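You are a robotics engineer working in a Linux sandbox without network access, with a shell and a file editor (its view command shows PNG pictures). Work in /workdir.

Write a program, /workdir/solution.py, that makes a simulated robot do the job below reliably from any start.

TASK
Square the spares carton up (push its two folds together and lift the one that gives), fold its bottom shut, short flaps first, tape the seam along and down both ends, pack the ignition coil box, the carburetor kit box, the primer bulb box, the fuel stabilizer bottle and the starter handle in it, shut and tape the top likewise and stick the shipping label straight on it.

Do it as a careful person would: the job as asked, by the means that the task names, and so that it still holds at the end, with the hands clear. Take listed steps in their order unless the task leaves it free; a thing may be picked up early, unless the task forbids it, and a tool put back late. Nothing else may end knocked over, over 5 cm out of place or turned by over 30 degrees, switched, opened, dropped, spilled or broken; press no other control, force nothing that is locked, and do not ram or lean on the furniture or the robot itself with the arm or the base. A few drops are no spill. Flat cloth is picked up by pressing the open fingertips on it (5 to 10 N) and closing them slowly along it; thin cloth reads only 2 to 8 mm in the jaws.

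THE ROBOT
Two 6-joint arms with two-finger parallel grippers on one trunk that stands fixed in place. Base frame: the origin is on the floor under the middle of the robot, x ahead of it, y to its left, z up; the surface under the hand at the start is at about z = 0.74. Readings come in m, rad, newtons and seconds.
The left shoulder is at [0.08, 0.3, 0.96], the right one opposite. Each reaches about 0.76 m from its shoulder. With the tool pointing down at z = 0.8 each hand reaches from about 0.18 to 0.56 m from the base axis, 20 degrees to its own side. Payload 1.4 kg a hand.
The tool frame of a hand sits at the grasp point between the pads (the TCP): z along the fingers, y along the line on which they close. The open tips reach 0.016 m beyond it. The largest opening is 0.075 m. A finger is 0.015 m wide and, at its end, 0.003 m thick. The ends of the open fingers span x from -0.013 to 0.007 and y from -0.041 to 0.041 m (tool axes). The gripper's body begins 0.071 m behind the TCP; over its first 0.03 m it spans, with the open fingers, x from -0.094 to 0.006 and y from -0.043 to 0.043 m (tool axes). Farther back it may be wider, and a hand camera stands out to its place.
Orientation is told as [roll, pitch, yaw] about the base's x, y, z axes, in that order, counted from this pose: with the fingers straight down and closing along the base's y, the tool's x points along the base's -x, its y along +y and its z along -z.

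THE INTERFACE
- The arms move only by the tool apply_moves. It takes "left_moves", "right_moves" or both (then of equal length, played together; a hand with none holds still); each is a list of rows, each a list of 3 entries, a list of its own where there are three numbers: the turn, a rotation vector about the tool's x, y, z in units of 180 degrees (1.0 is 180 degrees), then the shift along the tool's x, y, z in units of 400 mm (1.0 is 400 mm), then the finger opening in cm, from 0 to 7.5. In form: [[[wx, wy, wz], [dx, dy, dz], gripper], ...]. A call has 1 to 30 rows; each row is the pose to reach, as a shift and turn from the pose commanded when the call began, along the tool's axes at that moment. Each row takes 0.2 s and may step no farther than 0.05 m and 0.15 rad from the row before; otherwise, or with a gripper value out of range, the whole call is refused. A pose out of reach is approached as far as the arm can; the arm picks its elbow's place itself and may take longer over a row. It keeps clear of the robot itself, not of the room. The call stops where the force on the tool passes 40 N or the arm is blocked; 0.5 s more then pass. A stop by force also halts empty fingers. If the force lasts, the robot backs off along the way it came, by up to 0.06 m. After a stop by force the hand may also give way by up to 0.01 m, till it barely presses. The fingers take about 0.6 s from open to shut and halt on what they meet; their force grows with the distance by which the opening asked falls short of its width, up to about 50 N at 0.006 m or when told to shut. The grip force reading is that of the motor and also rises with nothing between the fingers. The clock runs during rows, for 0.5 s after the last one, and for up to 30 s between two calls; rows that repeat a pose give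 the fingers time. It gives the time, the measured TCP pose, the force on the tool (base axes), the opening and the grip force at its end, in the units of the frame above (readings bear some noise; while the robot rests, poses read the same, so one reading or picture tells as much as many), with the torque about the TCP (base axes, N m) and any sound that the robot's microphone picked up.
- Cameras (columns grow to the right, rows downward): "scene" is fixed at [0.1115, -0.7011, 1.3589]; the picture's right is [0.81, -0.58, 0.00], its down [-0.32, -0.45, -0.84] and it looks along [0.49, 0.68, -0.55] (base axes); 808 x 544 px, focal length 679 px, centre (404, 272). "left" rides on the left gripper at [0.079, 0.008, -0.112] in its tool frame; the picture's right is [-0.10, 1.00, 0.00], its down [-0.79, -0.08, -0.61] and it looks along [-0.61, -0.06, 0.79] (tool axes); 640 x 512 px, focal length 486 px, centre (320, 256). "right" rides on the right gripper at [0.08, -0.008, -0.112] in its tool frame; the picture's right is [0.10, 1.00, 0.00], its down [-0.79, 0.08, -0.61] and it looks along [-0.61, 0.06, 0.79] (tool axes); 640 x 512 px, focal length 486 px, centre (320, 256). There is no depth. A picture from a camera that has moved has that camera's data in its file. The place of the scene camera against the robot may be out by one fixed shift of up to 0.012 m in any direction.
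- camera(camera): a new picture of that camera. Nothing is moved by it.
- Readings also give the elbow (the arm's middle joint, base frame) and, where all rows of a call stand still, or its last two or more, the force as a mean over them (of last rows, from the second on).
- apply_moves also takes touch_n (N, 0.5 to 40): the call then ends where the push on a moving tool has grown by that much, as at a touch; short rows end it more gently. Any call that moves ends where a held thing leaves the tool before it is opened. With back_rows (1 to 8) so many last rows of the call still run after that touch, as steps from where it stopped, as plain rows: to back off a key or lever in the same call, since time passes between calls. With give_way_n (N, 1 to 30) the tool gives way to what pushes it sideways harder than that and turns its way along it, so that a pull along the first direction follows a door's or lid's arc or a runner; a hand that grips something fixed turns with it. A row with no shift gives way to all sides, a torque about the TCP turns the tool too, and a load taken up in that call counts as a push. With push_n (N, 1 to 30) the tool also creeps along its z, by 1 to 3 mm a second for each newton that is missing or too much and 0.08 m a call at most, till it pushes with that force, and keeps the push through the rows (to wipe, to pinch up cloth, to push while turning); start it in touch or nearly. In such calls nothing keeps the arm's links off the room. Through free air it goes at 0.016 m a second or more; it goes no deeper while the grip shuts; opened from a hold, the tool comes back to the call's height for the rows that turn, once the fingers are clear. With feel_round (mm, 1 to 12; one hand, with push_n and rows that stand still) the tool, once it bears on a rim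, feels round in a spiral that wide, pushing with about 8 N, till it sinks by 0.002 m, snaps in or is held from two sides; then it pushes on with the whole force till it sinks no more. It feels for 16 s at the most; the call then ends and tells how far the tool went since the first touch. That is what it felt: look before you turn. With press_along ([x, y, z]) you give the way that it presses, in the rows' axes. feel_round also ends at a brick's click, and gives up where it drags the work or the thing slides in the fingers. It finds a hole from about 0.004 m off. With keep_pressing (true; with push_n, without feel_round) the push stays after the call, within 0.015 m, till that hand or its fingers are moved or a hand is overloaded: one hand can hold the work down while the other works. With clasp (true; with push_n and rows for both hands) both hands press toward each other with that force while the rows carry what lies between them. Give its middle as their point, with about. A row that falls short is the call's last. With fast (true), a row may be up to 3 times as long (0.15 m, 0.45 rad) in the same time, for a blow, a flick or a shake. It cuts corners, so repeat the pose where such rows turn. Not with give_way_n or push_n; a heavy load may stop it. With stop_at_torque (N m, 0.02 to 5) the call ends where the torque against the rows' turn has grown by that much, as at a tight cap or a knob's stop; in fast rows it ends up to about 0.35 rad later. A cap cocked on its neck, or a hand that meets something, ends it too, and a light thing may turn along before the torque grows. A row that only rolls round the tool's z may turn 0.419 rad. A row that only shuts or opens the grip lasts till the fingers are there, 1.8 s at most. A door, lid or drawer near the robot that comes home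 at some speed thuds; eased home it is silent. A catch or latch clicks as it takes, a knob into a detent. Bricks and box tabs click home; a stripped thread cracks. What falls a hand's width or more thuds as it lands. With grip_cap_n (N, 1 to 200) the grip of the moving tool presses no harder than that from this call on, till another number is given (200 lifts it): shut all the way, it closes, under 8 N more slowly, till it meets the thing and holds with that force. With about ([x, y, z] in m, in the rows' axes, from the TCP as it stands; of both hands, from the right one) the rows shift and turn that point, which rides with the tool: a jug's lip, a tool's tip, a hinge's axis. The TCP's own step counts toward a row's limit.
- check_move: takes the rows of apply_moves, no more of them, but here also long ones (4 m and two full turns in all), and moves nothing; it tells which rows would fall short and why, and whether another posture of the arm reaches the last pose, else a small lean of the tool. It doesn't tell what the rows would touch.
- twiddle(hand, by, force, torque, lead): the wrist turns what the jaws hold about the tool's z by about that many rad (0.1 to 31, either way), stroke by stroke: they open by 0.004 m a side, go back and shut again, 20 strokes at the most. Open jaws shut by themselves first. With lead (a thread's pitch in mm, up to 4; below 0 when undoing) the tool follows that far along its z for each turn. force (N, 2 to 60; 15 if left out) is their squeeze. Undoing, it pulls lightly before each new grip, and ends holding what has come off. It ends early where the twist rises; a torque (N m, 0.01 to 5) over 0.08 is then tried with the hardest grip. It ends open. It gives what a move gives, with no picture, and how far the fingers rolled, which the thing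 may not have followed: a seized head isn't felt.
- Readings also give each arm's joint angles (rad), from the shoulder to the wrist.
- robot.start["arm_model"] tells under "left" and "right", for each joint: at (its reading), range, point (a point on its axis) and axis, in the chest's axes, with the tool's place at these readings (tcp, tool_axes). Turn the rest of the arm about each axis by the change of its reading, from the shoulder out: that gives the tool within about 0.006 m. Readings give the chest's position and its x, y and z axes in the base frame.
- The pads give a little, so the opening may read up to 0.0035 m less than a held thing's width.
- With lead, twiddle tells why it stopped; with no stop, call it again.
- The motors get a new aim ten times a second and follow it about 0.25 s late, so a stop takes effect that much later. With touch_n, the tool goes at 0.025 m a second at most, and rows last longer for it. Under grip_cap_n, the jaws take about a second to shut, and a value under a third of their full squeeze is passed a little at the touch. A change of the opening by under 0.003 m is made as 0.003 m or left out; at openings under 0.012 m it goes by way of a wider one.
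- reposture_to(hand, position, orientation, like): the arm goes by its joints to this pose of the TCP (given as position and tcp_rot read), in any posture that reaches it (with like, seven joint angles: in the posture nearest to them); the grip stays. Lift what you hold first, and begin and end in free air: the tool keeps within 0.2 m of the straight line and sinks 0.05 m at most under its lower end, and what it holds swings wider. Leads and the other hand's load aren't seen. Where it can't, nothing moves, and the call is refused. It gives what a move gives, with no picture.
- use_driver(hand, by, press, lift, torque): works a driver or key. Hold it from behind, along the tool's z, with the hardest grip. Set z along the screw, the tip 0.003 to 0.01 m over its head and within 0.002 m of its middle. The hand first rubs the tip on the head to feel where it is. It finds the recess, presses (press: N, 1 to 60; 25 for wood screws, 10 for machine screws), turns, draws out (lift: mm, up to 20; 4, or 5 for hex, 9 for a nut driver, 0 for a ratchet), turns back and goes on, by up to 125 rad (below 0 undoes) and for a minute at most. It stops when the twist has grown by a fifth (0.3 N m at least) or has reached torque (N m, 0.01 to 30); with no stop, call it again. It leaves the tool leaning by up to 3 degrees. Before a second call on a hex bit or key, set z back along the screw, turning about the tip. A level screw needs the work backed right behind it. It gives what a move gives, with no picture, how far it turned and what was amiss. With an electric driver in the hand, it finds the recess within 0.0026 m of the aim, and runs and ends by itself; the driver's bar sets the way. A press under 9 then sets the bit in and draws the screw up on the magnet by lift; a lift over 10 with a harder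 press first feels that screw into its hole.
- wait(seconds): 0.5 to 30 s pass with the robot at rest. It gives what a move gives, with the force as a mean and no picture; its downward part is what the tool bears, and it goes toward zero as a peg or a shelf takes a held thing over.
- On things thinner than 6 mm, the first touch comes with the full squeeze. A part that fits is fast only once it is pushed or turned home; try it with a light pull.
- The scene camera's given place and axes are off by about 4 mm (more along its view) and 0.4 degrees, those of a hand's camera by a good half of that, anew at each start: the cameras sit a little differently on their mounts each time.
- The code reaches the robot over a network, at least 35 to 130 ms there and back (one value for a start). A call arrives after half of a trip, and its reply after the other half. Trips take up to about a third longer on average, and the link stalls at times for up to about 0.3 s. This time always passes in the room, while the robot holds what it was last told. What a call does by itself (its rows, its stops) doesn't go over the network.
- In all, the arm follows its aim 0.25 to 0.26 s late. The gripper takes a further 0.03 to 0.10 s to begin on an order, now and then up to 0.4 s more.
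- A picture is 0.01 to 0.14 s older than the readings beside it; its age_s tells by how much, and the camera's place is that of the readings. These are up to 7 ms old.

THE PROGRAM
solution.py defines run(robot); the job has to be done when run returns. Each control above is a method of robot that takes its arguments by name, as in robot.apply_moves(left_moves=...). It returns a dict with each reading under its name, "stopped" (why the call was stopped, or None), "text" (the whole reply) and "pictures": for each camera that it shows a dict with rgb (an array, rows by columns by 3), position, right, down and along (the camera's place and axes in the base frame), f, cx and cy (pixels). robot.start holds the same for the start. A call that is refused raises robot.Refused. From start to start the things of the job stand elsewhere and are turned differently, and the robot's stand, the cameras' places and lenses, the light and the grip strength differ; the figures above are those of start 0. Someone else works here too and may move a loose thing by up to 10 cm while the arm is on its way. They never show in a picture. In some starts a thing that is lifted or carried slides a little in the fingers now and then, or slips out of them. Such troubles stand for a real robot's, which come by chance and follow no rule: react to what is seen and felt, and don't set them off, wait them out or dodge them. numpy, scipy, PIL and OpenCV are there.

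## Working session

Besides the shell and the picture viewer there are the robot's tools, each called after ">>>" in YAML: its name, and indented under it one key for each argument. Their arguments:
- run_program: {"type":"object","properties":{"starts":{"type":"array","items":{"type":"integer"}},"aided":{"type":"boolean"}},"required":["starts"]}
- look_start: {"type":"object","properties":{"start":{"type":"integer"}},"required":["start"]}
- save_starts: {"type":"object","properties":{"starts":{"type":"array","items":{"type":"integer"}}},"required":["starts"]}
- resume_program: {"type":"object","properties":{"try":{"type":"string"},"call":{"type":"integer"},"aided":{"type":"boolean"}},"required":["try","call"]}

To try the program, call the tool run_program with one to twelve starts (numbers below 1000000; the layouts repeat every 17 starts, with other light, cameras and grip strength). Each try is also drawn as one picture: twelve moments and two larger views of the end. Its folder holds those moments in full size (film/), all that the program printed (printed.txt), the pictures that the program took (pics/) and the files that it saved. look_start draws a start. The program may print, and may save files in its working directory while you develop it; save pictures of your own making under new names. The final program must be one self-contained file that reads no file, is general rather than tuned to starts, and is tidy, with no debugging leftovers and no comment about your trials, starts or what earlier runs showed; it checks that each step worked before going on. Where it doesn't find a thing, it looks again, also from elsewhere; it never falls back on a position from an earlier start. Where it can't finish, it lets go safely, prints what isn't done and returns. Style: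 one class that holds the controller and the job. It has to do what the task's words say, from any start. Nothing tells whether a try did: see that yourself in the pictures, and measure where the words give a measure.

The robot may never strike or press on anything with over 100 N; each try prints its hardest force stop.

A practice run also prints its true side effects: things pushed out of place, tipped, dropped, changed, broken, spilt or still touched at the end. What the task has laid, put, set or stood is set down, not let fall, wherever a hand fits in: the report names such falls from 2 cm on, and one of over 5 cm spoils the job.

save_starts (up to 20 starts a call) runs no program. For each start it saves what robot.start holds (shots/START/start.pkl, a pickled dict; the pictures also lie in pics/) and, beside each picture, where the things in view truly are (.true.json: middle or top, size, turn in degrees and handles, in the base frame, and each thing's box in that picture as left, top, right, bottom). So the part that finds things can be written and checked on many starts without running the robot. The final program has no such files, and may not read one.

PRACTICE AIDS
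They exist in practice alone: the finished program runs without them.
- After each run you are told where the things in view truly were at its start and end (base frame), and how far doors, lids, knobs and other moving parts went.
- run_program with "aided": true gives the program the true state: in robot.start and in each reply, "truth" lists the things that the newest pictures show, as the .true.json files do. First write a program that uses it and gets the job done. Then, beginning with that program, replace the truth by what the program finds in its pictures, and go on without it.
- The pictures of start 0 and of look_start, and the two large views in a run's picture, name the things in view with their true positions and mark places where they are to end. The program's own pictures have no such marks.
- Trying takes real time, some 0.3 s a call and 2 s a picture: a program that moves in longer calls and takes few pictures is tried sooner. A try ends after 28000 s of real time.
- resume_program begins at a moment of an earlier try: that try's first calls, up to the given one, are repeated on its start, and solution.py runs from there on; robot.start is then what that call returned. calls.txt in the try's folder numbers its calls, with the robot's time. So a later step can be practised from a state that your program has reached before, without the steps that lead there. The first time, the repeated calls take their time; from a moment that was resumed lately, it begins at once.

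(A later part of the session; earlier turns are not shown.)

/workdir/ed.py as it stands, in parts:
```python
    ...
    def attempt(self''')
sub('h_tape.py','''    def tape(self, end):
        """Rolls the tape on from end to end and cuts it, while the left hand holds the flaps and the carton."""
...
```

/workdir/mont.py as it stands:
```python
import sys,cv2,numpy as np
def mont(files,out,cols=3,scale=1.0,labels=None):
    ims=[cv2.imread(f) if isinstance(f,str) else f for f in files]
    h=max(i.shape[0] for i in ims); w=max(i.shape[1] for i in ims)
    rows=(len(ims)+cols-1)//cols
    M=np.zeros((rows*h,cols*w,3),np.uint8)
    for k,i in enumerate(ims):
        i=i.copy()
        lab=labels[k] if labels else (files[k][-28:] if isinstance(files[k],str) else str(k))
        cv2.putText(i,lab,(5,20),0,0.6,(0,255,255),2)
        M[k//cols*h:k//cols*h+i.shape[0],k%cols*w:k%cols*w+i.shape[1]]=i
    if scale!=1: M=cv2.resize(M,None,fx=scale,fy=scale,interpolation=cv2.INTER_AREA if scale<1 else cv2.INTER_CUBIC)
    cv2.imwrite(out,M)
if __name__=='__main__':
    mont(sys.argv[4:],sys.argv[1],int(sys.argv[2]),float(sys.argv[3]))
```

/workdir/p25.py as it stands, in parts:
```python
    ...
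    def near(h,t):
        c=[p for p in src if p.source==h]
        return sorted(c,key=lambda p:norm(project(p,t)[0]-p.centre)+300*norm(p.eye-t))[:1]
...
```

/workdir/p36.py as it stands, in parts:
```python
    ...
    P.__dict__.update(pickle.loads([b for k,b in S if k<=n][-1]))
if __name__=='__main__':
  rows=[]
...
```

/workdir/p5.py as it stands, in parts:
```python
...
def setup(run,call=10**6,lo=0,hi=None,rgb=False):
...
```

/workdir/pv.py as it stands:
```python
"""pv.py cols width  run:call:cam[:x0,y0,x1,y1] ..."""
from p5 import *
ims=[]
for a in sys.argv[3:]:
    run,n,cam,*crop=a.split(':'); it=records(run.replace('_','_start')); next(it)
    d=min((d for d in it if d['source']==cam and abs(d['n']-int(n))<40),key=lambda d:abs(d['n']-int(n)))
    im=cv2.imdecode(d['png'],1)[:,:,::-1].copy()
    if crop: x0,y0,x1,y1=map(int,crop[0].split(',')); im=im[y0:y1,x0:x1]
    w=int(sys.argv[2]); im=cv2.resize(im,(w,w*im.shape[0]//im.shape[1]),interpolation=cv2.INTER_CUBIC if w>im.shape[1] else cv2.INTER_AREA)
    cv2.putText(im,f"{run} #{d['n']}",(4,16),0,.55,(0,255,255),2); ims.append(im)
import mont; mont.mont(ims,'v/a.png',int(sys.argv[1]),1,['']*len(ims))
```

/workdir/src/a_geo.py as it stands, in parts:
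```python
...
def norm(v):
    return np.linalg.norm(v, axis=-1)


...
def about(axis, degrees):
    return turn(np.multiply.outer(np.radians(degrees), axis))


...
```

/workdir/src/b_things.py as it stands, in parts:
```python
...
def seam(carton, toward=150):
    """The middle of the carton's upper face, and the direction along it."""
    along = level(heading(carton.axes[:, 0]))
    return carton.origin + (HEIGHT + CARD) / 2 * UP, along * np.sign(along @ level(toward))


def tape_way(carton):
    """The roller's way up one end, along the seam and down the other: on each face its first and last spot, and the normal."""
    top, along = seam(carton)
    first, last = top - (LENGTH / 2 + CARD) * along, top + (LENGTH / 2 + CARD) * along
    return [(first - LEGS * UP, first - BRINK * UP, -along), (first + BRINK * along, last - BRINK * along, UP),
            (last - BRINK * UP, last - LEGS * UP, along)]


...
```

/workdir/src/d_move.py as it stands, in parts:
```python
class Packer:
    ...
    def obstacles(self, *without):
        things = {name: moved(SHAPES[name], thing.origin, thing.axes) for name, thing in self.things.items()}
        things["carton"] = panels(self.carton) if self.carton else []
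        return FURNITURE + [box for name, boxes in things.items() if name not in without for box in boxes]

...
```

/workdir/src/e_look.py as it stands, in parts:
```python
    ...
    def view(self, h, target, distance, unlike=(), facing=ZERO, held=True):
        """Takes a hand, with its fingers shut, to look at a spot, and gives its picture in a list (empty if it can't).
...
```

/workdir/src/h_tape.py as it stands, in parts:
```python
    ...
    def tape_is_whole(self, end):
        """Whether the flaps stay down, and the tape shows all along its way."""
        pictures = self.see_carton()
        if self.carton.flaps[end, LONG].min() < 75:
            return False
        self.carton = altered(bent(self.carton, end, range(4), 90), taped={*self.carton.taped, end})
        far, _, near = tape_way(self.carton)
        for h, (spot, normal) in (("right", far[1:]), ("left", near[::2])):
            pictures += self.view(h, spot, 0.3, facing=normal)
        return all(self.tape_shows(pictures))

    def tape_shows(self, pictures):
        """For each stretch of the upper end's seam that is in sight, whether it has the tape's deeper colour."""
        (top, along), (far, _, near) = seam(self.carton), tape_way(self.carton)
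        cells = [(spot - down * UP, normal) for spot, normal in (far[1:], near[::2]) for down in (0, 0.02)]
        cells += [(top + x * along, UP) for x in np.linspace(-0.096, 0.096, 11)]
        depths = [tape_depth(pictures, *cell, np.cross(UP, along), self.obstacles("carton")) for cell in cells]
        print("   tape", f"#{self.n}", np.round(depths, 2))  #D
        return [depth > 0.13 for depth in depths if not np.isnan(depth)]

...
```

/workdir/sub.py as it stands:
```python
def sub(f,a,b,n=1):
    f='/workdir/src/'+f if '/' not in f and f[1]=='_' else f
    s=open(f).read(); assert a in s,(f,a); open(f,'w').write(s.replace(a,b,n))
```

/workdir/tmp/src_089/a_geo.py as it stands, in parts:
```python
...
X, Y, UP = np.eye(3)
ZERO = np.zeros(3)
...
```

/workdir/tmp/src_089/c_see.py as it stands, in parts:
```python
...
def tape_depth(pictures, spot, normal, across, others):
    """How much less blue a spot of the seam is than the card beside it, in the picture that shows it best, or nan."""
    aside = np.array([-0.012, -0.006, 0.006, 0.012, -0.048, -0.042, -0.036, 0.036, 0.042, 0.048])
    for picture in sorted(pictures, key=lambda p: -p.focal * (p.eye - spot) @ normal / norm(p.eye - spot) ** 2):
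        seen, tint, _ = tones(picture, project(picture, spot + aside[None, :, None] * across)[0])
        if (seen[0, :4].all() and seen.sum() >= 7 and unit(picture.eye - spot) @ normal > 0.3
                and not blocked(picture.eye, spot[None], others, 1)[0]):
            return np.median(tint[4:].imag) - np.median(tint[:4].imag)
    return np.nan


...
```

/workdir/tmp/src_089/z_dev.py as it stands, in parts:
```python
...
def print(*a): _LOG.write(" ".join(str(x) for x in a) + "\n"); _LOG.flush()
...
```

View /workdir/v/a.png

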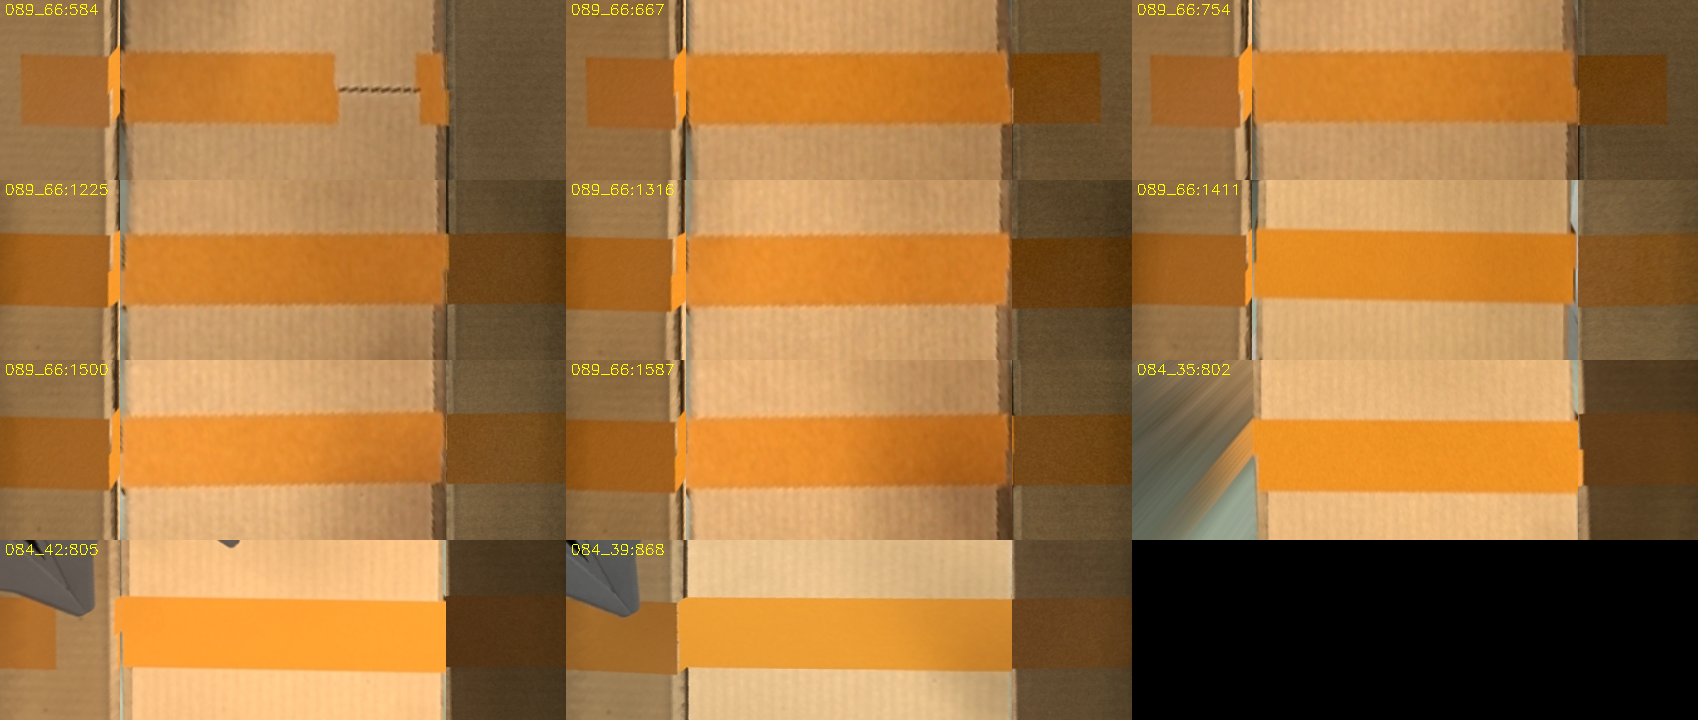

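```bash
cd /workdir && cat > p38.py <<'E'
from p5 import *
import re, glob
def cells(P):
    (top, along), (far, _, near) = seam(P.carton), tape_way(P.carton)
    c = [(spot - down * UP, normal) for spot, normal in (far[1:], near[::2]) for down in (0, 0.02)]
    return c + [(top + x * along, UP) for x in np.linspace(-0.096, 0.096, 11)], np.cross(UP, along)
if __name__ == '__main__':
  for arg in sys.argv[1:]:
    run,n=arg.split(':'); n=int(n); P,pics=setup(run.replace('_','_start'),n,lo=n-9); cs,ac=cells(P); print(arg)
    for p in pics:
        print('  ',p.n,p.name if hasattr(p,'name') else '', (p.eye).round(2), ' '.join('  . ' if np.isnan(d) else '%4.0f'%(100*d) for d in [tape_depth([p],*c,ac,P.obstacles('carton')) for c in cs]))
E
python3 p38.py 089_66:584 089_66:667 089_66:1225 089_66:1411 084_35:802 084_42:805 084_39:868; sed -n '/    def photo/,/    def match/p' src/e_look.py
```

```text
089_66:584
   576  [0.15 0.26 1.08]   .    .    -1    1   .    .    .    .    .    .    .    .    .     1    4
   579  [ 0.18 -0.25  1.16]   .    .    .    .    62   64   64   64   .    .    .    .     0    0   64
   580  [0.75 0.8  1.79]   .    .    .    .    46   47   51   50   51   52   51    4   -1   -1   50
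   582  [ 0.51 -0.34  1.06]   31   24   .    .    .    .    63   63   61   60   60    0   -1   -1   63
   584  [0.1  0.18 1.05]   .    .     2    2   .    58   58   58   58   .    .    .    .    .    . 
089_66:667
   659  [0.15 0.25 1.08]   .    .    45   36   .    .    .    .    .    .    .    .    .    16    9
   662  [ 0.22 -0.35  1.08]   .    .    .    .    66   65   66   63   .    .    .    .    56   61   64
   663  [0.75 0.8  1.79]   .    .    .    .    50   50   50   53   52   53   54   52   51   49   50
   665  [ 0.51 -0.35  1.06]   32   23   .    .    .    .    .    .    .    .    .    .    .    .    . 
   667  [0.15 0.23 1.05]   .    .    45   37   .    .    48   46   46   .    .    .    .    .    . 
089_66:1225
   1218  [0.19 0.22 1.09]   .    .    26   23   .    .    .    .    .    .    .     2   -4   -5   -3
   1220  [ 0.19 -0.25  1.09]   .    .    .    .    67   .    .    .    .    .    66   61   59   59   60
   1221  [0.75 0.8  1.79]   .    .    .    .    49   49   49   50   51   51   51   49   48   48   46
   1223  [ 0.56 -0.31  1.04]   44   36   .    .    .    .    .    .    .    .    .    .    .    .    . 
   1225  [0.11 0.19 0.98]   .    .    30   30   .    .    .    .    .    .    .    .    .    .    . 
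089_66:1411
   1402  [0.26 0.27 1.08]   .    .    27   28   32    9    3   -3   -8  -14  -18  -22  -24  -25  -21
   1405  [ 0.26 -0.31  1.09]   .    .    .    .    68   66   67   67   63   61   62   61   63   63   66
   1406  [0.75 0.8  1.79]   .    .    .    .    47   49   50   51   51   51   51   49   49   48   48
   1409  [ 0.51 -0.35  0.98]   39   38   .    .    .    .    .    .    .    .    .    .    .    .    . 
   1411  [0.22 0.27 0.98]   .    .    46   35   .    .    30   28   24   21   18   16   12    8    3
084_35:802
   799  [0.19 0.21 1.09]   .    .    17   15   .    .    .    .    .    .    .    .    44   46   48
   801  [ 0.34 -0.33  1.08]   .    .    .    .    70   67   67   68   67   66   67   67   69   67   67
   802  [-0.55 -2.26  2.2 ]   .    .    .    .    .    .    .    .    .    .    55   56   56   56   56
084_42:805
   798  [0.19 0.21 1.08]   .    .    17   12   .    .    .    .    .    .    .    39   41   43   48
   800  [ 0.36 -0.27  1.14]   .    .    .    .    66   66   65   66   65   67   67   66   66   66   67
   801  [-0.21  1.04  1.08]   .    .    46   44   .    .    .    .    .    .    .    .    .    .    . 
   803  [ 0.56 -0.3   1.03]    0   .    .    .    66   65   66   66   66   66   66   66   64   62   64
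   805  [0.1  0.17 0.98]   .    .    22   19   .    .    .    .    .    .    .    .    .    .    . 
084_39:868
   861  [0.13 0.14 1.09]   .    .    20   24   .    .    .    .    .    .    .   -20  -19  -19  -16
   863  [ 0.23 -0.2   1.14]   .    .    .    .    .    .    .    60   62   64   65   65   65   65   66
   864  [-0.    1.35  1.08]   .    .    49   49   .    .    .    .    .    .    .    .    .    .    . 
   866  [ 0.56 -0.31  1.03]   44   .    .    .    66   65   65   66   66   65   65   64   64   62   61
   868  [0.2  0.28 0.98]   .    .    24   21   .    .    .    .    .    .    .    .    .    .    . 
    def photo(self, source, held=True):
        """Takes a picture; the arms are left out of it, and so is what they hold unless held is False."""
        shot = self.robot.camera(camera=source)["pictures"][source]
        picture = SimpleNamespace(source=source, focal=shot["f"], centre=vec(shot["cx"], shot["cy"]), told=camera_pose(shot))
        if source in HANDS:
            arm, (eye, axes) = self.arm[source], picture.told
            R = axes @ arm.mount[1].T
            q = inverse(arm, eye - R @ arm.mount[0], R)[0]
            picture.q = q[0] + FLEX * (own_weight(arm, q) + self.load_torques(source, q, self.hand[source].push))[0]
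        self.place_cameras([picture])
        cover = []
        for h, hand in self.hand.items():
            carried = np.r_[hand_balls(SIDE[h], 100 * self.reading[h + "_width"]), hand.held[:None if held else 0]]
            centres, radii = arm_balls(self.arm[h], self.posture(h), carried)
            cover += list(centres[0][:, None] + (radii + (0.006 if h == source else 0.015))[:, None, None] * unit(CUBE))
        hidden = shadow(picture, cover)
        hidden[410:] |= source in HANDS
        picture.image = develop(shot["rgb"], hidden)
        if self.tints:
            balance(picture, self.tints[source])
        self.keep(picture, shot, cover)  #D
        return picture

    def photos(self, **options):
        return [self.photo(source, **options) for source in ("scene", *HANDS)]

    def place_cameras(self, pictures):
        """Gives pictures the places from which they were truly taken."""
        for picture in pictures:
            if picture.source == "scene":
                picture.eye, picture.axes = picture.told[0] + self.scene_error[:3], picture.told[1] @ turn(self.scene_error[3:])
        for h, arm in self.arm.items():
            own = [picture for picture in pictures if picture.source == h]
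            if own:
                p, R, _, _ = forward(arm, np.array([picture.q for picture in own]) + arm.error[:6])
                eyes = p + arm.error[6:9] + R @ (arm.mount[0] + arm.error[9:12])
                for picture, eye, axes in zip(own, eyes, R @ arm.mount[1] @ turn(arm.error[12:])):
                    picture.eye, picture.axes = eye, axes

    def view(self, h, target, distance, unlike=(), facing=ZERO, held=True):
        """Takes a hand, with its fingers shut, to look at a spot, and gives its picture in a list (empty if it can't).

        The arm's posture is as little like those of the pictures given as can be, or else near the present one.
        Where the spot is on a face, facing is its normal."""
        arm, hand, boxes = self.arm[h], self.hand[h], self.obstacles()
        backs = np.array([level(bearing) * cos(angle) + UP * sin(angle) for bearing in range(0, 360, 15) for angle in range(30, 79, 12)])
        R = np.array([frame(-back, np.cross(back, UP)) for back in backs])[:, None] @ about(UP, np.arange(0, 360, 20))
        R = R.reshape(-1, 3, 3) @ (arm.mount[1] @ about(X, 11)).T
        eyes = np.repeat(target + distance * backs, 18, 0)
        p = eyes - R @ arm.mount[0]
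        q, others = self.solve(h, p, R)[0], [picture.q for picture in unlike if picture.source == h]
        costs = -0.5 * np.min([norm((q - other) * vec(1.5, 1, 1, 1, 1, 0.6)) for other in others], 0) if others else 0
        costs = costs + 0.08 * np.abs(q - hand.q).sum(1) + 2 * np.maximum(0.1 - SIDE[h] * (p - target)[:, 1], 0)
        costs = costs + 2 * blocked(eyes, eyes + 0.6 * (target - eyes), self.obstacles("unknown"), 1) - 2 * np.repeat(backs @ facing, 18)
        for _ in range(3):
            k, worth = self.best(h, [(p, R, boxes, (), self.balls(OTHER[h]))], costs, 0)
            if k is None:
                break
            if self.route(h, q[k], 0) is not None:
                self.travel(h, p[k], R[k], 0)
                return [self.photo(h, held)]
            costs = costs + 9 * (norm(q - q[k]) < 0.6)
        print("   no view", h, target)  #D
        return []

    def match(self, name, thing, pictures, reaches=FAR, spread=(*POSE_SPREAD, 1e-5)):
```

```bash
cd /workdir && cat src/g_job.py
```

```text
    # ------------------------------------------------------------ the carton

    def plan_carry(self, start, goal):
        """How both hands clasp the carton by two walls and take it to the goal: their ways and the plan's worth.

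        A carton that is tipped is clasped a little above its weight's middle, so that it hangs as it is to stand."""
        spin = rotvec_of(goal.axes @ start.axes.T)
        count = 2 + int(np.degrees(norm(spin)) / 8)
        cartons = [standing(start, origin=start.origin + (goal.origin - start.origin) * f, axes=turn(spin * f) @ start.axes)
                   for f in np.linspace(0, 1, count)]
        cartons = [start] + [altered(c, origin=c.origin + 0.014 * UP) for c in cartons] + [goal]
        around, lean, flip, roll = np.array(list(product(range(0, 360, 6), (52, 58, 64, 70), (0, 180), (0, 18, -18)))).T
        turns, boxes = about(X, around) @ about(Y, -lean) @ about(Y, -90) @ about(UP, 90 + flip + roll), self.obstacles("carton")
        costs = abs(lean - 62) / 60 + abs(roll) / 50
        pivot = (0.012 * goal.axes[2] + 0.011 * UP * len(start.taped)) * (start.axes[2] @ goal.axes[2] < 0.5)

        def poses(normal, carton, gap, rows=slice(None)):
            R = carton.axes @ frame(UP, normal) @ turns[rows]
            spot = pivot + normal * (np.abs(normal) @ vec(LENGTH, WIDTH, 0) / 2 + CARD + gap)
            return touching(carton.origin + carton.axes @ spot, carton.axes @ normal, R), R

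        def stages_of(option, h):
            some = [(start, 0.025), (goal, 0.025)] + [(c, 0) for c in [start, goal] + cartons[1:-1:3] + cartons[-2:-1]]
            return [(*poses(option[h], c, gap), boxes, panels(c)) for c, gap in some], costs + 0.3 * abs(option[h][1])

        normals = [n for n in (X, -X, Y, -Y) if max(abs(c.axes[2] @ n) for c in (start, goal)) < 0.3
                   and (start.axes + goal.axes)[1] @ n > 0.3]
        found, worth = self.share([{h: SIDE[h] * normal for h in HANDS} for normal in normals], stages_of)
        if found is None:
            return SimpleNamespace(worth=worth, goal=goal)
        normal, picks = found[0]["left"], found[1]
        steps = [(start, 0.025, 0), (start, 0, 0)] + [(c, 0, 7 if normal[0] else 5.5) for c in cartons] + [(goal, 0, 0), (goal, 0.025, 0)]
        ways = {h: [(*poses(normal * SIDE[h], c, gap, k), 0, -squeeze * SIDE[h] * c.axes @ normal) for c, gap, squeeze in steps]
                for h, k in picks.items()}
        return SimpleNamespace(worth=worth, goal=goal, ways=ways)

    def carry(self, plan):
        """Carries the carton and looks how it stands. Upside down it has the same outline as upright, but the tape shows."""
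        print("   carry", plan.goal.origin[:2], round(heading(plan.goal.axes[:, 0])), plan.goal.axes[:, 2].round(), round(plan.worth, 2))  #D
        self.reach(plan.ways)
        self.maybe = [plan.goal]
        for rows, speed, hold in ((slice(1, 3), 0.05, 1), (slice(3, -3), 0.1, 0), (slice(-3, None), 0.05, 0)):
            self.move({h: way[rows] for h, way in plan.ways.items()}, speed=speed, hold=hold)
        self.carton, self.maybe = plan.goal, [self.carton]
        pictures = self.see_carton()
        if self.sealed == {BOTTOM} and self.carton.axes[2, 2] < -0.5 and np.mean(self.tape_shows(pictures) + [True]) < 0.3:
            self.carton = standing(self.carton, axes=self.carton.axes @ about(X, 180))
            self.see_carton()

    @staticmethod
    def good_enough(plans, worth=0.35):
        """The first plan that is at ease, else the best."""
        seen = []
        for plan in plans:
            seen.append(plan)
            if plan.worth > worth:
                break
        return max(seen, key=lambda plan: plan.worth)

    def stand(self, end, place):
        """Stands the carton at a work place with this end up: tips it as often as it takes, and turns it.

        Where it hasn't followed a turn, the next turn is wider."""
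        def at(origin, bearing, tip=0):
            return standing(carton, origin=origin, axes=about(UP, wrap(bearing - now, 180)) @ carton.axes @ about(X, tip))

        lag = 0
        for _ in range(8):
            carton, bearing = self.carton, heading(place.axes[:, 0])
            rise, now = (2 * end - 1) * carton.axes[2, 2], heading(carton.axes[:, 0])
            if rise > 0.9 and abs(wrap(bearing - now, 180)) < 8 and norm((carton.origin - place.origin)[:2]) < 0.02:
                return
            tips = [tip for tip in (90, -90) if (2 * end - 1) * (carton.axes @ about(X, tip))[2, 2] > rise + 0.5]
            if tips:
                spots = [self.across.origin + vec(x, y, 0) for y, x in product((0, 0.035, -0.035), (0, -0.025, 0.025))]
                tips.sort(key=lambda tip: (at(spots[0], 90, tip).axes @ at(spots[0], 90).axes.T)[2, 0])
                tipped = self.good_enough(altered(self.plan_carry(at(spot, 90), at(spot, 90, tip)), spot=spot)
                                          for spot, tip in product(spots, tips))
                there = abs(wrap(now - 90, 180)) < 5 and norm((carton.origin - tipped.spot)[:2]) < 0.012
                goals = [tipped.goal] + [at(tipped.spot, 90)] * (not there)
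            else:
                goals = [at(place.origin, bearing + lag)] + [at(place.origin, now + wrap(bearing - now, 180) / 2)] * bool(
                    abs(wrap(bearing - now, 180)) > 20)
            plan = self.good_enough(self.plan_carry(carton, goal) for goal in goals)
            if plan.worth == -np.inf:
                raise RuntimeError("the carton can't be clasped")
            self.carry(plan)
            lag = np.clip(wrap(heading(plan.goal.axes[:, 0]) - heading(self.carton.axes[:, 0]), 180), -15, 15) * (abs(
                wrap(heading(self.carton.axes[:, 0]) - now, 180)) < 8)
        raise RuntimeError("the carton didn't come to stand as it should")

    # ------------------------------------------------------------ the flaps

    def plan_flap(self, h, carton, end, wall, stages, radius, side, aside, fence):
        """How a hand bears on a flap, from outside (side 1) or from inside (-1).

        A stage gives the flap's angle (None: at rest), the tips' gap from it and their distance from the hinge."""
        turns, follow = np.concatenate([self.turns] * 2), np.repeat([0.0, 0.3], len(self.turns))
        rest, boxes = carton.flaps[end, wall], self.obstacles("carton") + fence
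        head_on = np.abs(turns[:, :, 2] @ walls(carton)[2][wall])

        def poses(rows, angle, gap=0.0, out=radius):
            angle = rest if angle is None else angle
            inner = max(angle, 0) if side > 0 else angle
            hinge, edge, face = flap_frame(carton, end, wall, inner)
            R = turn(np.outer(follow[rows], np.radians(inner) * np.cross(face, edge))) @ turns[rows]
            point = hinge + FLAP * flap_frame(carton, end, wall, angle)[1] - (FLAP - out) * edge
            return touching(point + side * (CARD / 2 + gap) * face + aside * walls(carton)[1][wall % 2], side * face, R), R, side * face

        def at(angle, gap=0.0, out=radius, force=0.0):
            p, R, face = poses(slice(k, k + 1), angle, gap, out)
            return p[0], R[0], 0, -face * force

        k, worth = self.best(h, [(*poses(slice(None), *stage)[:2], boxes,
                                  panels(bent(carton, end, [wall], rest if stage[0] is None else stage[0]))) for stage in stages],
                             0.2 * (1 + side * turns[:, :, 2] @ flap_frame(carton, end, wall, side * 60)[2])
                             + 8 * np.maximum(head_on - 0.45, 0) * (rest < 25))
        return SimpleNamespace(hand=h, end=end, wall=wall, side=side, radius=radius, at=at, worth=worth, fresh=abs(rest) < 15, angle=rest,
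                               force=CREASE[wall % 2] / radius)

    def plan_flaps(self, end, flaps, stages, radii, side=1, asides=(0,)):
        """Each hand's work on the flap of its side. The arms keep to their sides of the carton's middle."""
        middle, along, inward, _ = walls(self.carton)
        near, far = sorted(flaps, key=lambda i: -middle[i][1])
        fence = [(self.carton.origin, frame(UP, inward[near]), vec(0.001, 0.4 if flaps == SHORT else 0.15, 0.6))]
        works = [max((self.plan_flap(h, self.carton, end, wall, stages, radius, side, aside, fence) for aside in asides),
                     key=lambda work: work.worth) for h, wall, radius in zip(HANDS, (near, far), radii)]
        print("   plans", [round(float(work.worth), 2) for work in works])  #D
        if min(work.worth for work in works) == -np.inf:
            raise RuntimeError("the flaps are out of reach")
        return works

    def sweep(self, works, goal):
        """Pushes flaps on step by step, each time with the force that the last step took; tells whether they got there."""
        for step in range(16):
            ways, gains = {}, []
            for work in works:
                angles = work.angle + work.side * np.arange(-20, 50, 1.5)
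                misses = np.array([p + R @ TIP for p, R, *_ in map(work.at, angles)]) - self.point(work.hand)
                now, miss = angles[np.argmin(norm(misses))], misses[np.argmin(norm(misses))]
                felt = self.felt(work.hand) @ work.at(now, force=1)[3]
                slid = miss @ unit(work.at(now, out=FLAP)[0] - work.at(now)[0])
                print("   sweep", work.hand, round(now), "off %.3f" % norm(miss), "f %.1f" % felt, self.felt(work.hand).round(1), "slid %.3f" % slid)  #D
                left, young = work.side * (goal - now), work.fresh and work.side * now < 40
                if work.fresh and (step == 3 and felt < 0.35 * work.force or norm(miss) > 0.016):
                    return False
                if left > 3:
                    force = np.clip(felt + 0.2 * work.force * young, 0.5 * work.force, 1.5 * work.force)
                    lead, out = min(14 if young else 22, left + 3), work.radius + np.clip(slid, -0.008, 0.008) * work.fresh
                    ways[work.hand] = [work.at(now + work.side * lead * f / 3, 0, out, force) for f in (1, 2, 3)]
                    gains.append(work.side * (now - work.angle))
                work.angle = now
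            if not ways or step > 1 and max(gains) < 2.5:
                break
            self.move(ways, speed=0.07, strict=False)
        return all(work.side * (goal - work.angle) < 12 for work in works)

    def let_spring(self, works, seconds):
        """Holds the flaps till their creases have set, lets them spring back and looks which of them have been bent."""
        self.trace("bent")  #D
        self.wait(seconds)
        self.move({work.hand: [work.at(work.angle * f) for f in np.linspace(0.95, 0.5, 5)] + [work.at(0.45 * work.angle, 0.015)]
                   for work in works}, speed=0.06)
        states = [self.carton]
        for work in works:
            states = [bent(state, work.end, [work.wall], 0.58 * work.angle) for state in states] + states
        self.carton, *self.maybe = states
        self.see_carton()

    def splay(self, end, flaps, angle):
        """Bends two opposite flaps out."""
        stages = [(None, 0.012), (None, 0.012, FLAP + 0.02), (-18,), (angle / 2,), (angle,)]
        works = self.plan_flaps(end, flaps, stages, (0.056, 0.056), -1, (0, 0.02, -0.02))
        self.reach({work.hand: [work.at(*stages[1])] for work in works})
        self.move({work.hand: [work.at(*stages[0]), work.at(None)] for work in works}, speed=0.06)
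        self.settle(*HANDS, within=0.003)
        self.sweep(works, angle)
        self.let_spring(works, 4)

    def fold(self, end, flaps):
        """Bends two opposite flaps in at once, so that each hand takes up the other's push; tells whether both came.

        Where one has been bent already, its hand pins the carton down by it while the other is bent."""
        radii = (0.058, 0.055) if flaps == LONG else (0.055, 0.055)
        works = self.plan_flaps(end, flaps, [(90,), (45,), (0,), (None, 0.004), (None, 0.02)], radii)
        self.reach({work.hand: [work.at(None, 0.02)] for work in works})
        self.move({work.hand: [work.at(None)] for work in works}, speed=0.05)
        self.settle(*HANDS, within=0.003)
        behind, ahead = sorted(works, key=lambda work: work.angle)
        if ahead.angle > max(behind.angle, 0) + 25:
            self.sweep([ahead], 90)
            self.nudge(ahead.hand, push=5 * walls(self.carton)[2][ahead.wall] - 15 * UP)
            done = self.sweep([behind], 90)
        else:
            done = self.sweep(works, 90)
        self.let_spring(works, 4 if flaps == LONG and done else 0.5)
        return done and self.carton.flaps[end, flaps].min() > 25

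    def crease(self, end):
        """Bends both short flaps on into the carton, so far that they spring back only till they lie level."""
        angle = 152 if end == BOTTOM else 145
        works = self.plan_flaps(end, SHORT, [(angle,), (90,), (None,), (None, 0.02)], (0.05, 0.05), asides=(0, 0.02, -0.02))
        self.reach({work.hand: [work.at(None, 0.02)] for work in works})
        self.move({work.hand: [work.at(None)] for work in works}, speed=0.06)
        done = self.sweep(works, 90) and self.sweep(works, angle)
        self.let_spring(works, 10)
        return done

    def shut_short(self, end):
        """Folds the short flaps in; where they stay up, the long ones are bent out of their way."""
        self.stand(end, self.across)
        if self.carton.flaps[end, SHORT].min() < 30 and not self.fold(end, SHORT):
            if self.carton.flaps[end, SHORT].max() < 25:
                self.stand(end, self.slanted)
                self.splay(end, LONG, -35)
            raise RuntimeError("the short flaps didn't go down")
        if not self.crease(end):
            raise RuntimeError("the short flaps didn't go down far enough")

    def shut_long(self, end):
        self.stand(end, self.slanted)
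        if not self.fold(end, LONG):
            if self.failures and self.carton.flaps[end, LONG].max() < 15:
                self.shut_short(end)
            raise RuntimeError("the long flaps didn't go down")
```

```bash
cd /workdir && python3 - <<'E'
from sub import sub
sub('c_see.py', '''    """How much less blue a spot of the seam is than the card beside it, in the picture that shows it best, or nan."""
    aside = np.array([-0.012, -0.006, 0.006, 0.012, -0.048, -0.042, -0.036, 0.036, 0.042, 0.048])
    for picture in sorted(pictures, key=lambda p: -p.focal * (p.eye - spot) @ normal / norm(p.eye - spot) ** 2):
''', '''    """How much less blue a spot of the seam is than the card beside it, or nan. From some sides the tape's gloss hides that."""
    aside, depths = np.array([-0.012, -0.006, 0.006, 0.012, -0.048, -0.042, -0.036, 0.036, 0.042, 0.048]), []
    for picture in pictures:
''')
sub('c_see.py', '''            return np.median(tint[4:].imag) - np.median(tint[:4].imag)
    return np.nan
''', '''            depths.append(np.median(tint[4:].imag) - np.median(tint[:4].imag))
    return max(depths, default=np.nan)
''')
sub('h_tape.py', 'depth > 0.13 for', 'depth > 0.1 for')
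E
./b2.sh e32.py; cat > p39.py <<'E'
from p38 import *
for f in sorted(glob.glob('runs/08[49]_*/log.txt')):
    run=f.split('/')[1]; out=''
    for m in re.finditer(r"   tape #(\d+)",open(f).read()):
        n=int(m[1]); P,pics=setup(run,n,lo=n-9); cs,ac=cells(P); d=np.array([tape_depth(pics,*c,ac,P.obstacles('carton')) for c in cs])
        out+=f" | {n} min {np.nanmin(d):.2f} unseen {np.flatnonzero(np.isnan(d))}"
    print(run,out,flush=True)
E
python3 p39.py; grep -n "carry\|Trouble" runs/089_start46/log.txt | head -20
```

```text
80:   carry [0.365 0.   ] -90 [ 0. -0. -1.] 0.59
82:   carry [0.39 0.  ] -89 [ 0.  0. -1.] 1.13
124:   carry [ 0.42 -0.02] -36 [ 0.  0. -1.] 1.13
192:   carry [0.39 0.  ] -90 [ 0.  0. -1.] 1.13
195:   carry [0.39 0.  ] -90 [-1.  0. -0.] 0.79
198:   carry [0.39 0.  ] -90 [-1. -0. -0.] 0.65
202:   carry [0.39 0.  ] -90 [-1.  0. -0.] 0.7
205:   carry [0.39 0.  ] -90 [-1. -0. -0.] 0.68
208:   carry [0.39 0.  ] -90 [-1. -0. -0.] 0.79
210:   carry [0.39 0.  ] -90 [ 0. -0. -1.] 1.13
212:   carry [0.39 0.  ] -90 [ 0.  0. -1.] 1.13
215:Trouble: the carton didn't come to stand as it should
219:   carry [0.39 0.  ] -90 [ 0. -0. -1.] 1.13
222:   carry [0.39 0.  ] -90 [-1. -0. -0.] 0.63
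224:   carry [0.39 0.  ] -90 [-1. -0. -0.] 0.65
226:   carry [0.39 0.  ] -90 [-1.  0. -0.] 0.71
228:   carry [0.39 0.  ] -90 [ 0.  0. -1.] 1.11
230:   carry [0.39 0.  ] -90 [ 0.  0. -1.] 1.1
232:   carry [0.39 0.  ] -90 [-1.  0. -0.] 0.37
234:   carry [0.39 0.  ] -90 [-1. -0. -0.] 0.57Traceback (most recent call last):
  File "/workdir/p39.py", line 7, in <module>
    print(run,out,flush=True)
    ~~~~~^^^^^^^^^^^^^^^^^^^^
TypeError: print() got an unexpected keyword argument 'flush'
```

```bash
cd /workdir && sed -i 's/,flush=True//' p39.py && python3 p39.py; sed -n 195,212p runs/089_start46/log.txt | cut -c1-150
```

```text
084_start32  | 508 min 0.22 unseen []
084_start33  | 308 min 0.24 unseen [] | 741 min 0.27 unseen []
084_start34  | 418 min 0.49 unseen [0 1] | 864 min 0.39 unseen []
084_start35  | 395 min 0.29 unseen [] | 884 min 0.19 unseen [0 1]
084_start36  | 358 min 0.28 unseen [4 5 6 7 8] | 815 min 0.34 unseen [1]
084_start37  | 342 min 0.28 unseen [1] | 775 min 0.39 unseen [0 1]
084_start38  | 415 min 0.25 unseen [0 1] | 861 min 0.20 unseen [0 1]
084_start39  | 360 min 0.56 unseen [0 1] | 868 min 0.44 unseen [1] | 956 min 0.41 unseen [1]
084_start41  | 419 min 0.23 unseen [] | 829 min 0.29 unseen []
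084_start42  | 392 min 0.21 unseen [4] | 805 min 0.00 unseen [1] | 888 min 0.39 unseen [1]
084_start45  | 411 min 0.21 unseen [4 5] | 816 min 0.19 unseen [1]
084_start48  | 364 min 0.30 unseen [] | 829 min 0.41 unseen [1]
089_start40  | 322 min 0.21 unseen [1] | 755 min 0.39 unseen [0 1]
089_start43  | 304 min 0.35 unseen []
089_start44  | 479 min 0.23 unseen [7 8] | 858 min 0.36 unseen [1]
089_start46  | 383 min 0.24 unseen [1]
089_start47  | 415 min 0.27 unseen [] | 860 min 0.39 unseen [0 1]
089_start49  | 502 min 0.27 unseen []
089_start50  | 353 min 0.25 unseen [4 5 8 9] | 838 min 0.37 unseen [1]
089_start51  | 381 min 0.16 unseen [] | 848 min 0.41 unseen [0 1]
089_start53  | 380 min 0.26 unseen [] | 836 min 0.37 unseen [0 1]
089_start56  | 394 min 0.30 unseen [0 1] | 852 min 0.24 unseen [0 1]
089_start58  | 378 min 0.19 unseen [] | 790 min 0.39 unseen []
089_start66  | 584 min 0.00 unseen [] | 667 min 0.23 unseen [] | 754 min 0.21 unseen [] | 1225 min 0.30 unseen [] | 1316 min 0.36 unseen [] | 1411 min 0.35 unseen [] | 1500 min 0.29 unseen [] | 1587 min 0.27 unseen []
   carry [0.39 0.  ] -90 [-1.  0. -0.] 0.79
   find carton #410 2 -1 73 mm 0.0 deg sk 90/88 0.80 253 | -12 6 28 mm 2.8 deg sk 86/88 0.19 271
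   find leaflet #410 29 -1 mm 3.1 deg 0.39 64 | 30 -0 mm 2.5 deg 0.36 64
   carry [0.39 0.  ] -90 [-1. -0. -0.] 0.65
   find carton #415 -2 -1 73 mm 0.0 deg sk 90/88 0.25 96 | -141 -95 73 mm 0.0 deg sk 90/88 0.07 26
   find carton #423 -10 -0 73 mm 0.4 deg sk 91/88 0.88 279 | 34 -2 28 mm 2.5 deg sk 90/88 0.66 262
   find leaflet #423 24 -1 mm 2.7 deg 0.40 75 | 25 -1 mm 2.9 deg 0.36 75
   carry [0.39 0.  ] -90 [-1.  0. -0.] 0.7
   find carton #436 -4 -0 73 mm 0.1 deg sk 91/88 0.89 274 | 40 -3 28 mm -0.2 deg sk 91/88 0.67 261
   find leaflet #436 23 -2 mm 2.8 deg 0.44 71 | 24 -2 mm 2.4 deg 0.42 72
   carry [0.39 0.  ] -90 [-1. -0. -0.] 0.68
   find carton #449 0 -1 73 mm 0.1 deg sk 92/88 0.85 239 | 44 -4 28 mm 1.3 deg sk 91/88 0.61 234
   find leaflet #449 24 -3 mm 3.4 deg 0.34 83 | 24 -2 mm 3.0 deg 0.33 83
   carry [0.39 0.  ] -90 [-1. -0. -0.] 0.79
   find carton #462 0 -1 73 mm -0.0 deg sk 92/88 0.81 201 | 40 -5 28 mm 0.6 deg sk 93/88 0.53 190
   carry [0.39 0.  ] -90 [ 0. -0. -1.] 1.13
   find carton #475 9 -1 73 mm -0.2 deg sk 92/88 0.77 232 | 97 -1 73 mm -0.1 deg sk 92/88 0.16 225
   carry [0.39 0.  ] -90 [ 0.  0. -1.] 1.13
```

```bash
cd /workdir && python3 p38.py 084_34:418 089_40:755 089_47:860 089_56:394 084_36:358 089_50:353 | cut -c1-120; python3 pv.py 4 480 084_34:416:right 089_40:753:right 089_47:858:right 089_56:392:right 2>&1 | tail -1
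```

```text
084_34:418
   411  [0.16 0.3  1.08]   .    .    52   37   .    .    .    .    .    .    51   54   56   54   57
   413  [ 0.35 -0.29  1.15]   .    .    .    .    67   67   67   67   67   67   66   66   66   67   68
   414  [-0.16 -1.65  2.2 ]   .    .    .    .    64   .    .    .    .    .    .    .    .    .    . 
   416  [ 0.59 -0.28  1.05]   .    .    .    .    64   62   64   65   66   66   64   63   62   62   62
   418  [0.2  0.3  1.05]   .    .    64   49   .    .    .    .    .    .    .    .    .    .    . 
089_40:755
   748  [0.19 0.21 1.09]   .    .    41   39   .    .    .    .    .    .    .    43   44   44   47
   750  [ 0.33 -0.34  1.08]   .    .    .    .    66   66   66   66   66   65   64   65   65   65   66
   751  [-0.24 -1.69  2.14]   .    .    .    .    .    .    .    .    .    .    .    .    .    .    . 
   753  [ 0.56 -0.3   1.03]   .    .    .    .    65   64   65   65   64   65   65   66   64   64   65
   755  [0.11 0.18 0.98]   .    .    38   34   .    .    .    .    .    .    .    .    .    .    . 
089_47:860
   853  [0.19 0.21 1.09]   .    .    39   39   .    .    .    .    .    .    .    .    42   42   48
   855  [ 0.33 -0.33  1.08]   .    .    .    .    67   69   68   67   67   67   66   67   66   67   68
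   856  [ 0.17 -0.76  1.48]   .    .    .    .    .    .    .    .    .    .    .    .    .    .    . 
   858  [ 0.55 -0.3   1.03]   .    .    .    .    66   66   66   68   66   65   66   67   66   64   66
   860  [0.11 0.18 0.98]   .    .    37   36   .    .    .    .    .    .    .    .    .    .    . 
089_56:394
   387  [0.15 0.25 1.08]   .    .    32   25   .    .    .    .    .    .    .    .    .    52   54
   389  [ 0.25 -0.31  1.16]   .    .    .    .    66   66   66   66   66   67   67   67   67   67   69
   390  [-0.14 -1.13  1.95]   .    .    .    .    69   67   67   66   .    .    .    .    .    .    . 
   392  [ 0.51 -0.3   1.11]   .    .    .    .    67   68   69   67   66   65   66   66   67   67   74
   394  [0.1  0.17 1.05]   .    .    36   30   .    .    24   22   22   21   .    .    .    .    . 
084_36:358
   351  [0.23 0.31 1.09]   .    .    58   49   .    .    .    .    .    .    .    .     8    9   19
   353  [ 0.13 -0.18  1.15]   .    .    .    .    .    .    .    .    .    60   62   64   64   65   67
   354  [-0.03 -0.78  1.13]   .    .    .    .    .    .    .    .    .    .    .    .    .    .    . 
   356  [ 0.51 -0.34  1.05]   32   28   .    .    .    .    .    .    .    .    .    .    .    .    . 
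   358  [0.2  0.26 1.05]   .    .    53   43   .    .    .    .    .    .    .    .    .    .    . 
089_50:353
   346  [0.19 0.21 1.16]   .    .    27   30   .    .    .    .    .    .    .    43   45   47   49
   348  [ 0.13 -0.19  1.16]   .    .    .    .    .    .    .    .    .    .    59   62   63   62   66
   349  [-0.1  -1.65  1.27]   .    .    .    .    .    .    .    .    .    .    .    .    .    .    . 
   351  [ 0.5  -0.35  1.06]   33   27   .    .    .    .    .    .    .    .    .    .    .    .    . 
   353  [0.1  0.17 1.05]   .    .    40   32   .    .    25   25   .    .    .    .    .    .    . 
```

View /workdir/v/a.png

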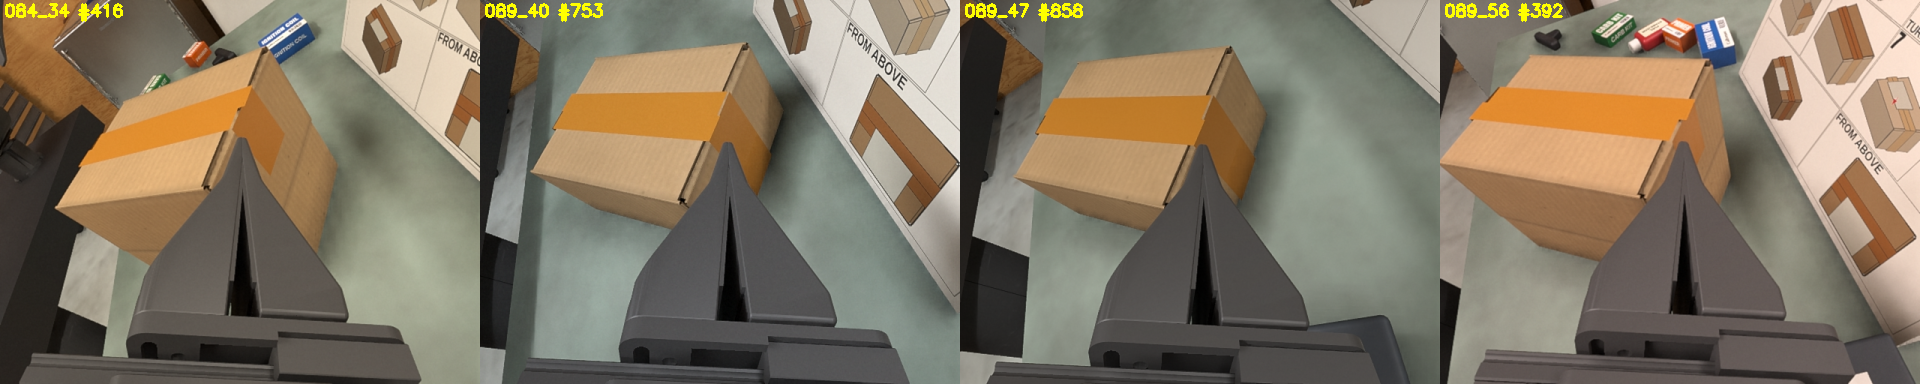

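```bash
cd /workdir && python3 - <<'E'
from sub import sub
sub('e_look.py', 'def view(self, h, target, distance, unlike=(), facing=ZERO, held=True):', 'def view(self, h, target, distance, unlike=(), facing=ZERO, held=True, above=11):')
sub('e_look.py', '''        Where the spot is on a face, facing is its normal."""''', '''        Where the spot is on a face, facing is its normal. It shows so many degrees above the picture's middle."""''')
sub('e_look.py', 'about(X, 11)).T', 'about(X, above)).T')
sub('h_tape.py', 'self.view(h, spot, 0.3, facing=normal)', 'self.view(h, spot, 0.3, facing=normal, above=19)')
E
python3 - <<'E'
import re,glob
for f in sorted(glob.glob('/workdir/runs/08[49]_*/log.txt')):
    L=open(f).read(); out=''
    for m in re.finditer(r"== half(.*?)(?:   tape #|Trouble)",L,re.S):
        rows=re.findall(r"#(\d+) run (\S+) (\S+) n (\S+) side \S+ Fn (\S+) drag (\S+)",m[1]); s=''; last=None
        for n,x,z,nn,fn,dr in rows:
            if last and int(n)>last+1: break
            last=int(n); s+=' %d'%(1e3*float(x))+('(%d)'%(1e3*float(z)) if abs(float(z))>.003 else '')
        out+=' |'+s+' d'+dr
    print(f[14:25],out)
E
```

```text
084_start32  | -16 17 48 80 102 d0.9 | d0.9
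084_start33  | -23 11 45 79 116(-9) d0.2 | -18 21 59 94 115(-30) d0.1
084_start34  | -18 21 60 97 d0.7 | -20 17 54 90 119(-33) d-0.3
084_start35  | -9 26 62 97 d0.5 | -10 25 62 101 d0.2 | -12 23 59 95 d0.7
084_start36  | -23 14 51 87 118(-33) d-0.6 | -23 13 49 86 117(-22) d-0.4
084_start37  | -12 25 57 92 104 d0.2 | -11 25 63 99 d-0.2
084_start38  | -11 25 64 99 d0.0 | -10 26 60 97 d-1.2
084_start39  | -23 12 46 80 114(-28) d-0.9 | -16 19 56 96 d-0.5 | -20 7 37 68 111(-40) d0.4
084_start41  | -21 17 52 87 118(-21) d0.4 | -20 17 52 87 117(-16) d-0.5
084_start42  | -23 16 52 88 117(-33) d0.6 | -9 27 65 101 d-0.8 | -12 23 59 106(-15) d0.2
084_start45  | -10 27 64 102 d0.1 | -22 14 50 87 116(-20) d-0.4
084_start48  | -11 25 61 97 d-0.6 | -17 24 62 99 d-0.1
089_start40  | -11 23 56 90 103 d-0.0 | -21 16 54 91 118(-25) d0.5
089_start43  | -15 23 62 101 d-0.8
089_start44  | -17 20 57 93 117(-29) d0.8 | -20 16 53 90 117(-26) d0.2
089_start46  | -12 22 57 90 114(-37) d-0.2
089_start47  | -19 19 56 93 119(-20) d-0.1 | -12 26 63 100 d-1.1
089_start49  | -22 17 52 88 115(-24) d-1.3
089_start50  | -21 15 50 83 115(-27) d0.6 | -11 25 59 94 115(-29) d-0.3
089_start51  | -19 18 55 90 117(-42) d-0.3 | -12 25 60 97 d0.4
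089_start53  | -11 26 61 96 d0.6 | -11 24 60 97 d0.2
089_start56  | -21 14 48 83 104 d0.5 | -11 25 60 95 d-0.8
089_start58  | -19 18 55 93 120(-45) d-0.5 | -20 17 51 86 117(-22) d-0.4
089_start66  | -22 15 50 86 110 d-0.2 | -16 21 59 105(-7) d-0.0 | -22 14 49 83 113(-30) d-1.8 | -16 23 60 96 d0.3 | -13 21 54 87 114(-18) d-0.8 | -23 13 49 87 112(-28) d-0.1 | -23 10 44 77 110(-25) d-0.9 | -15 17 49 79 100 d-1.1
```

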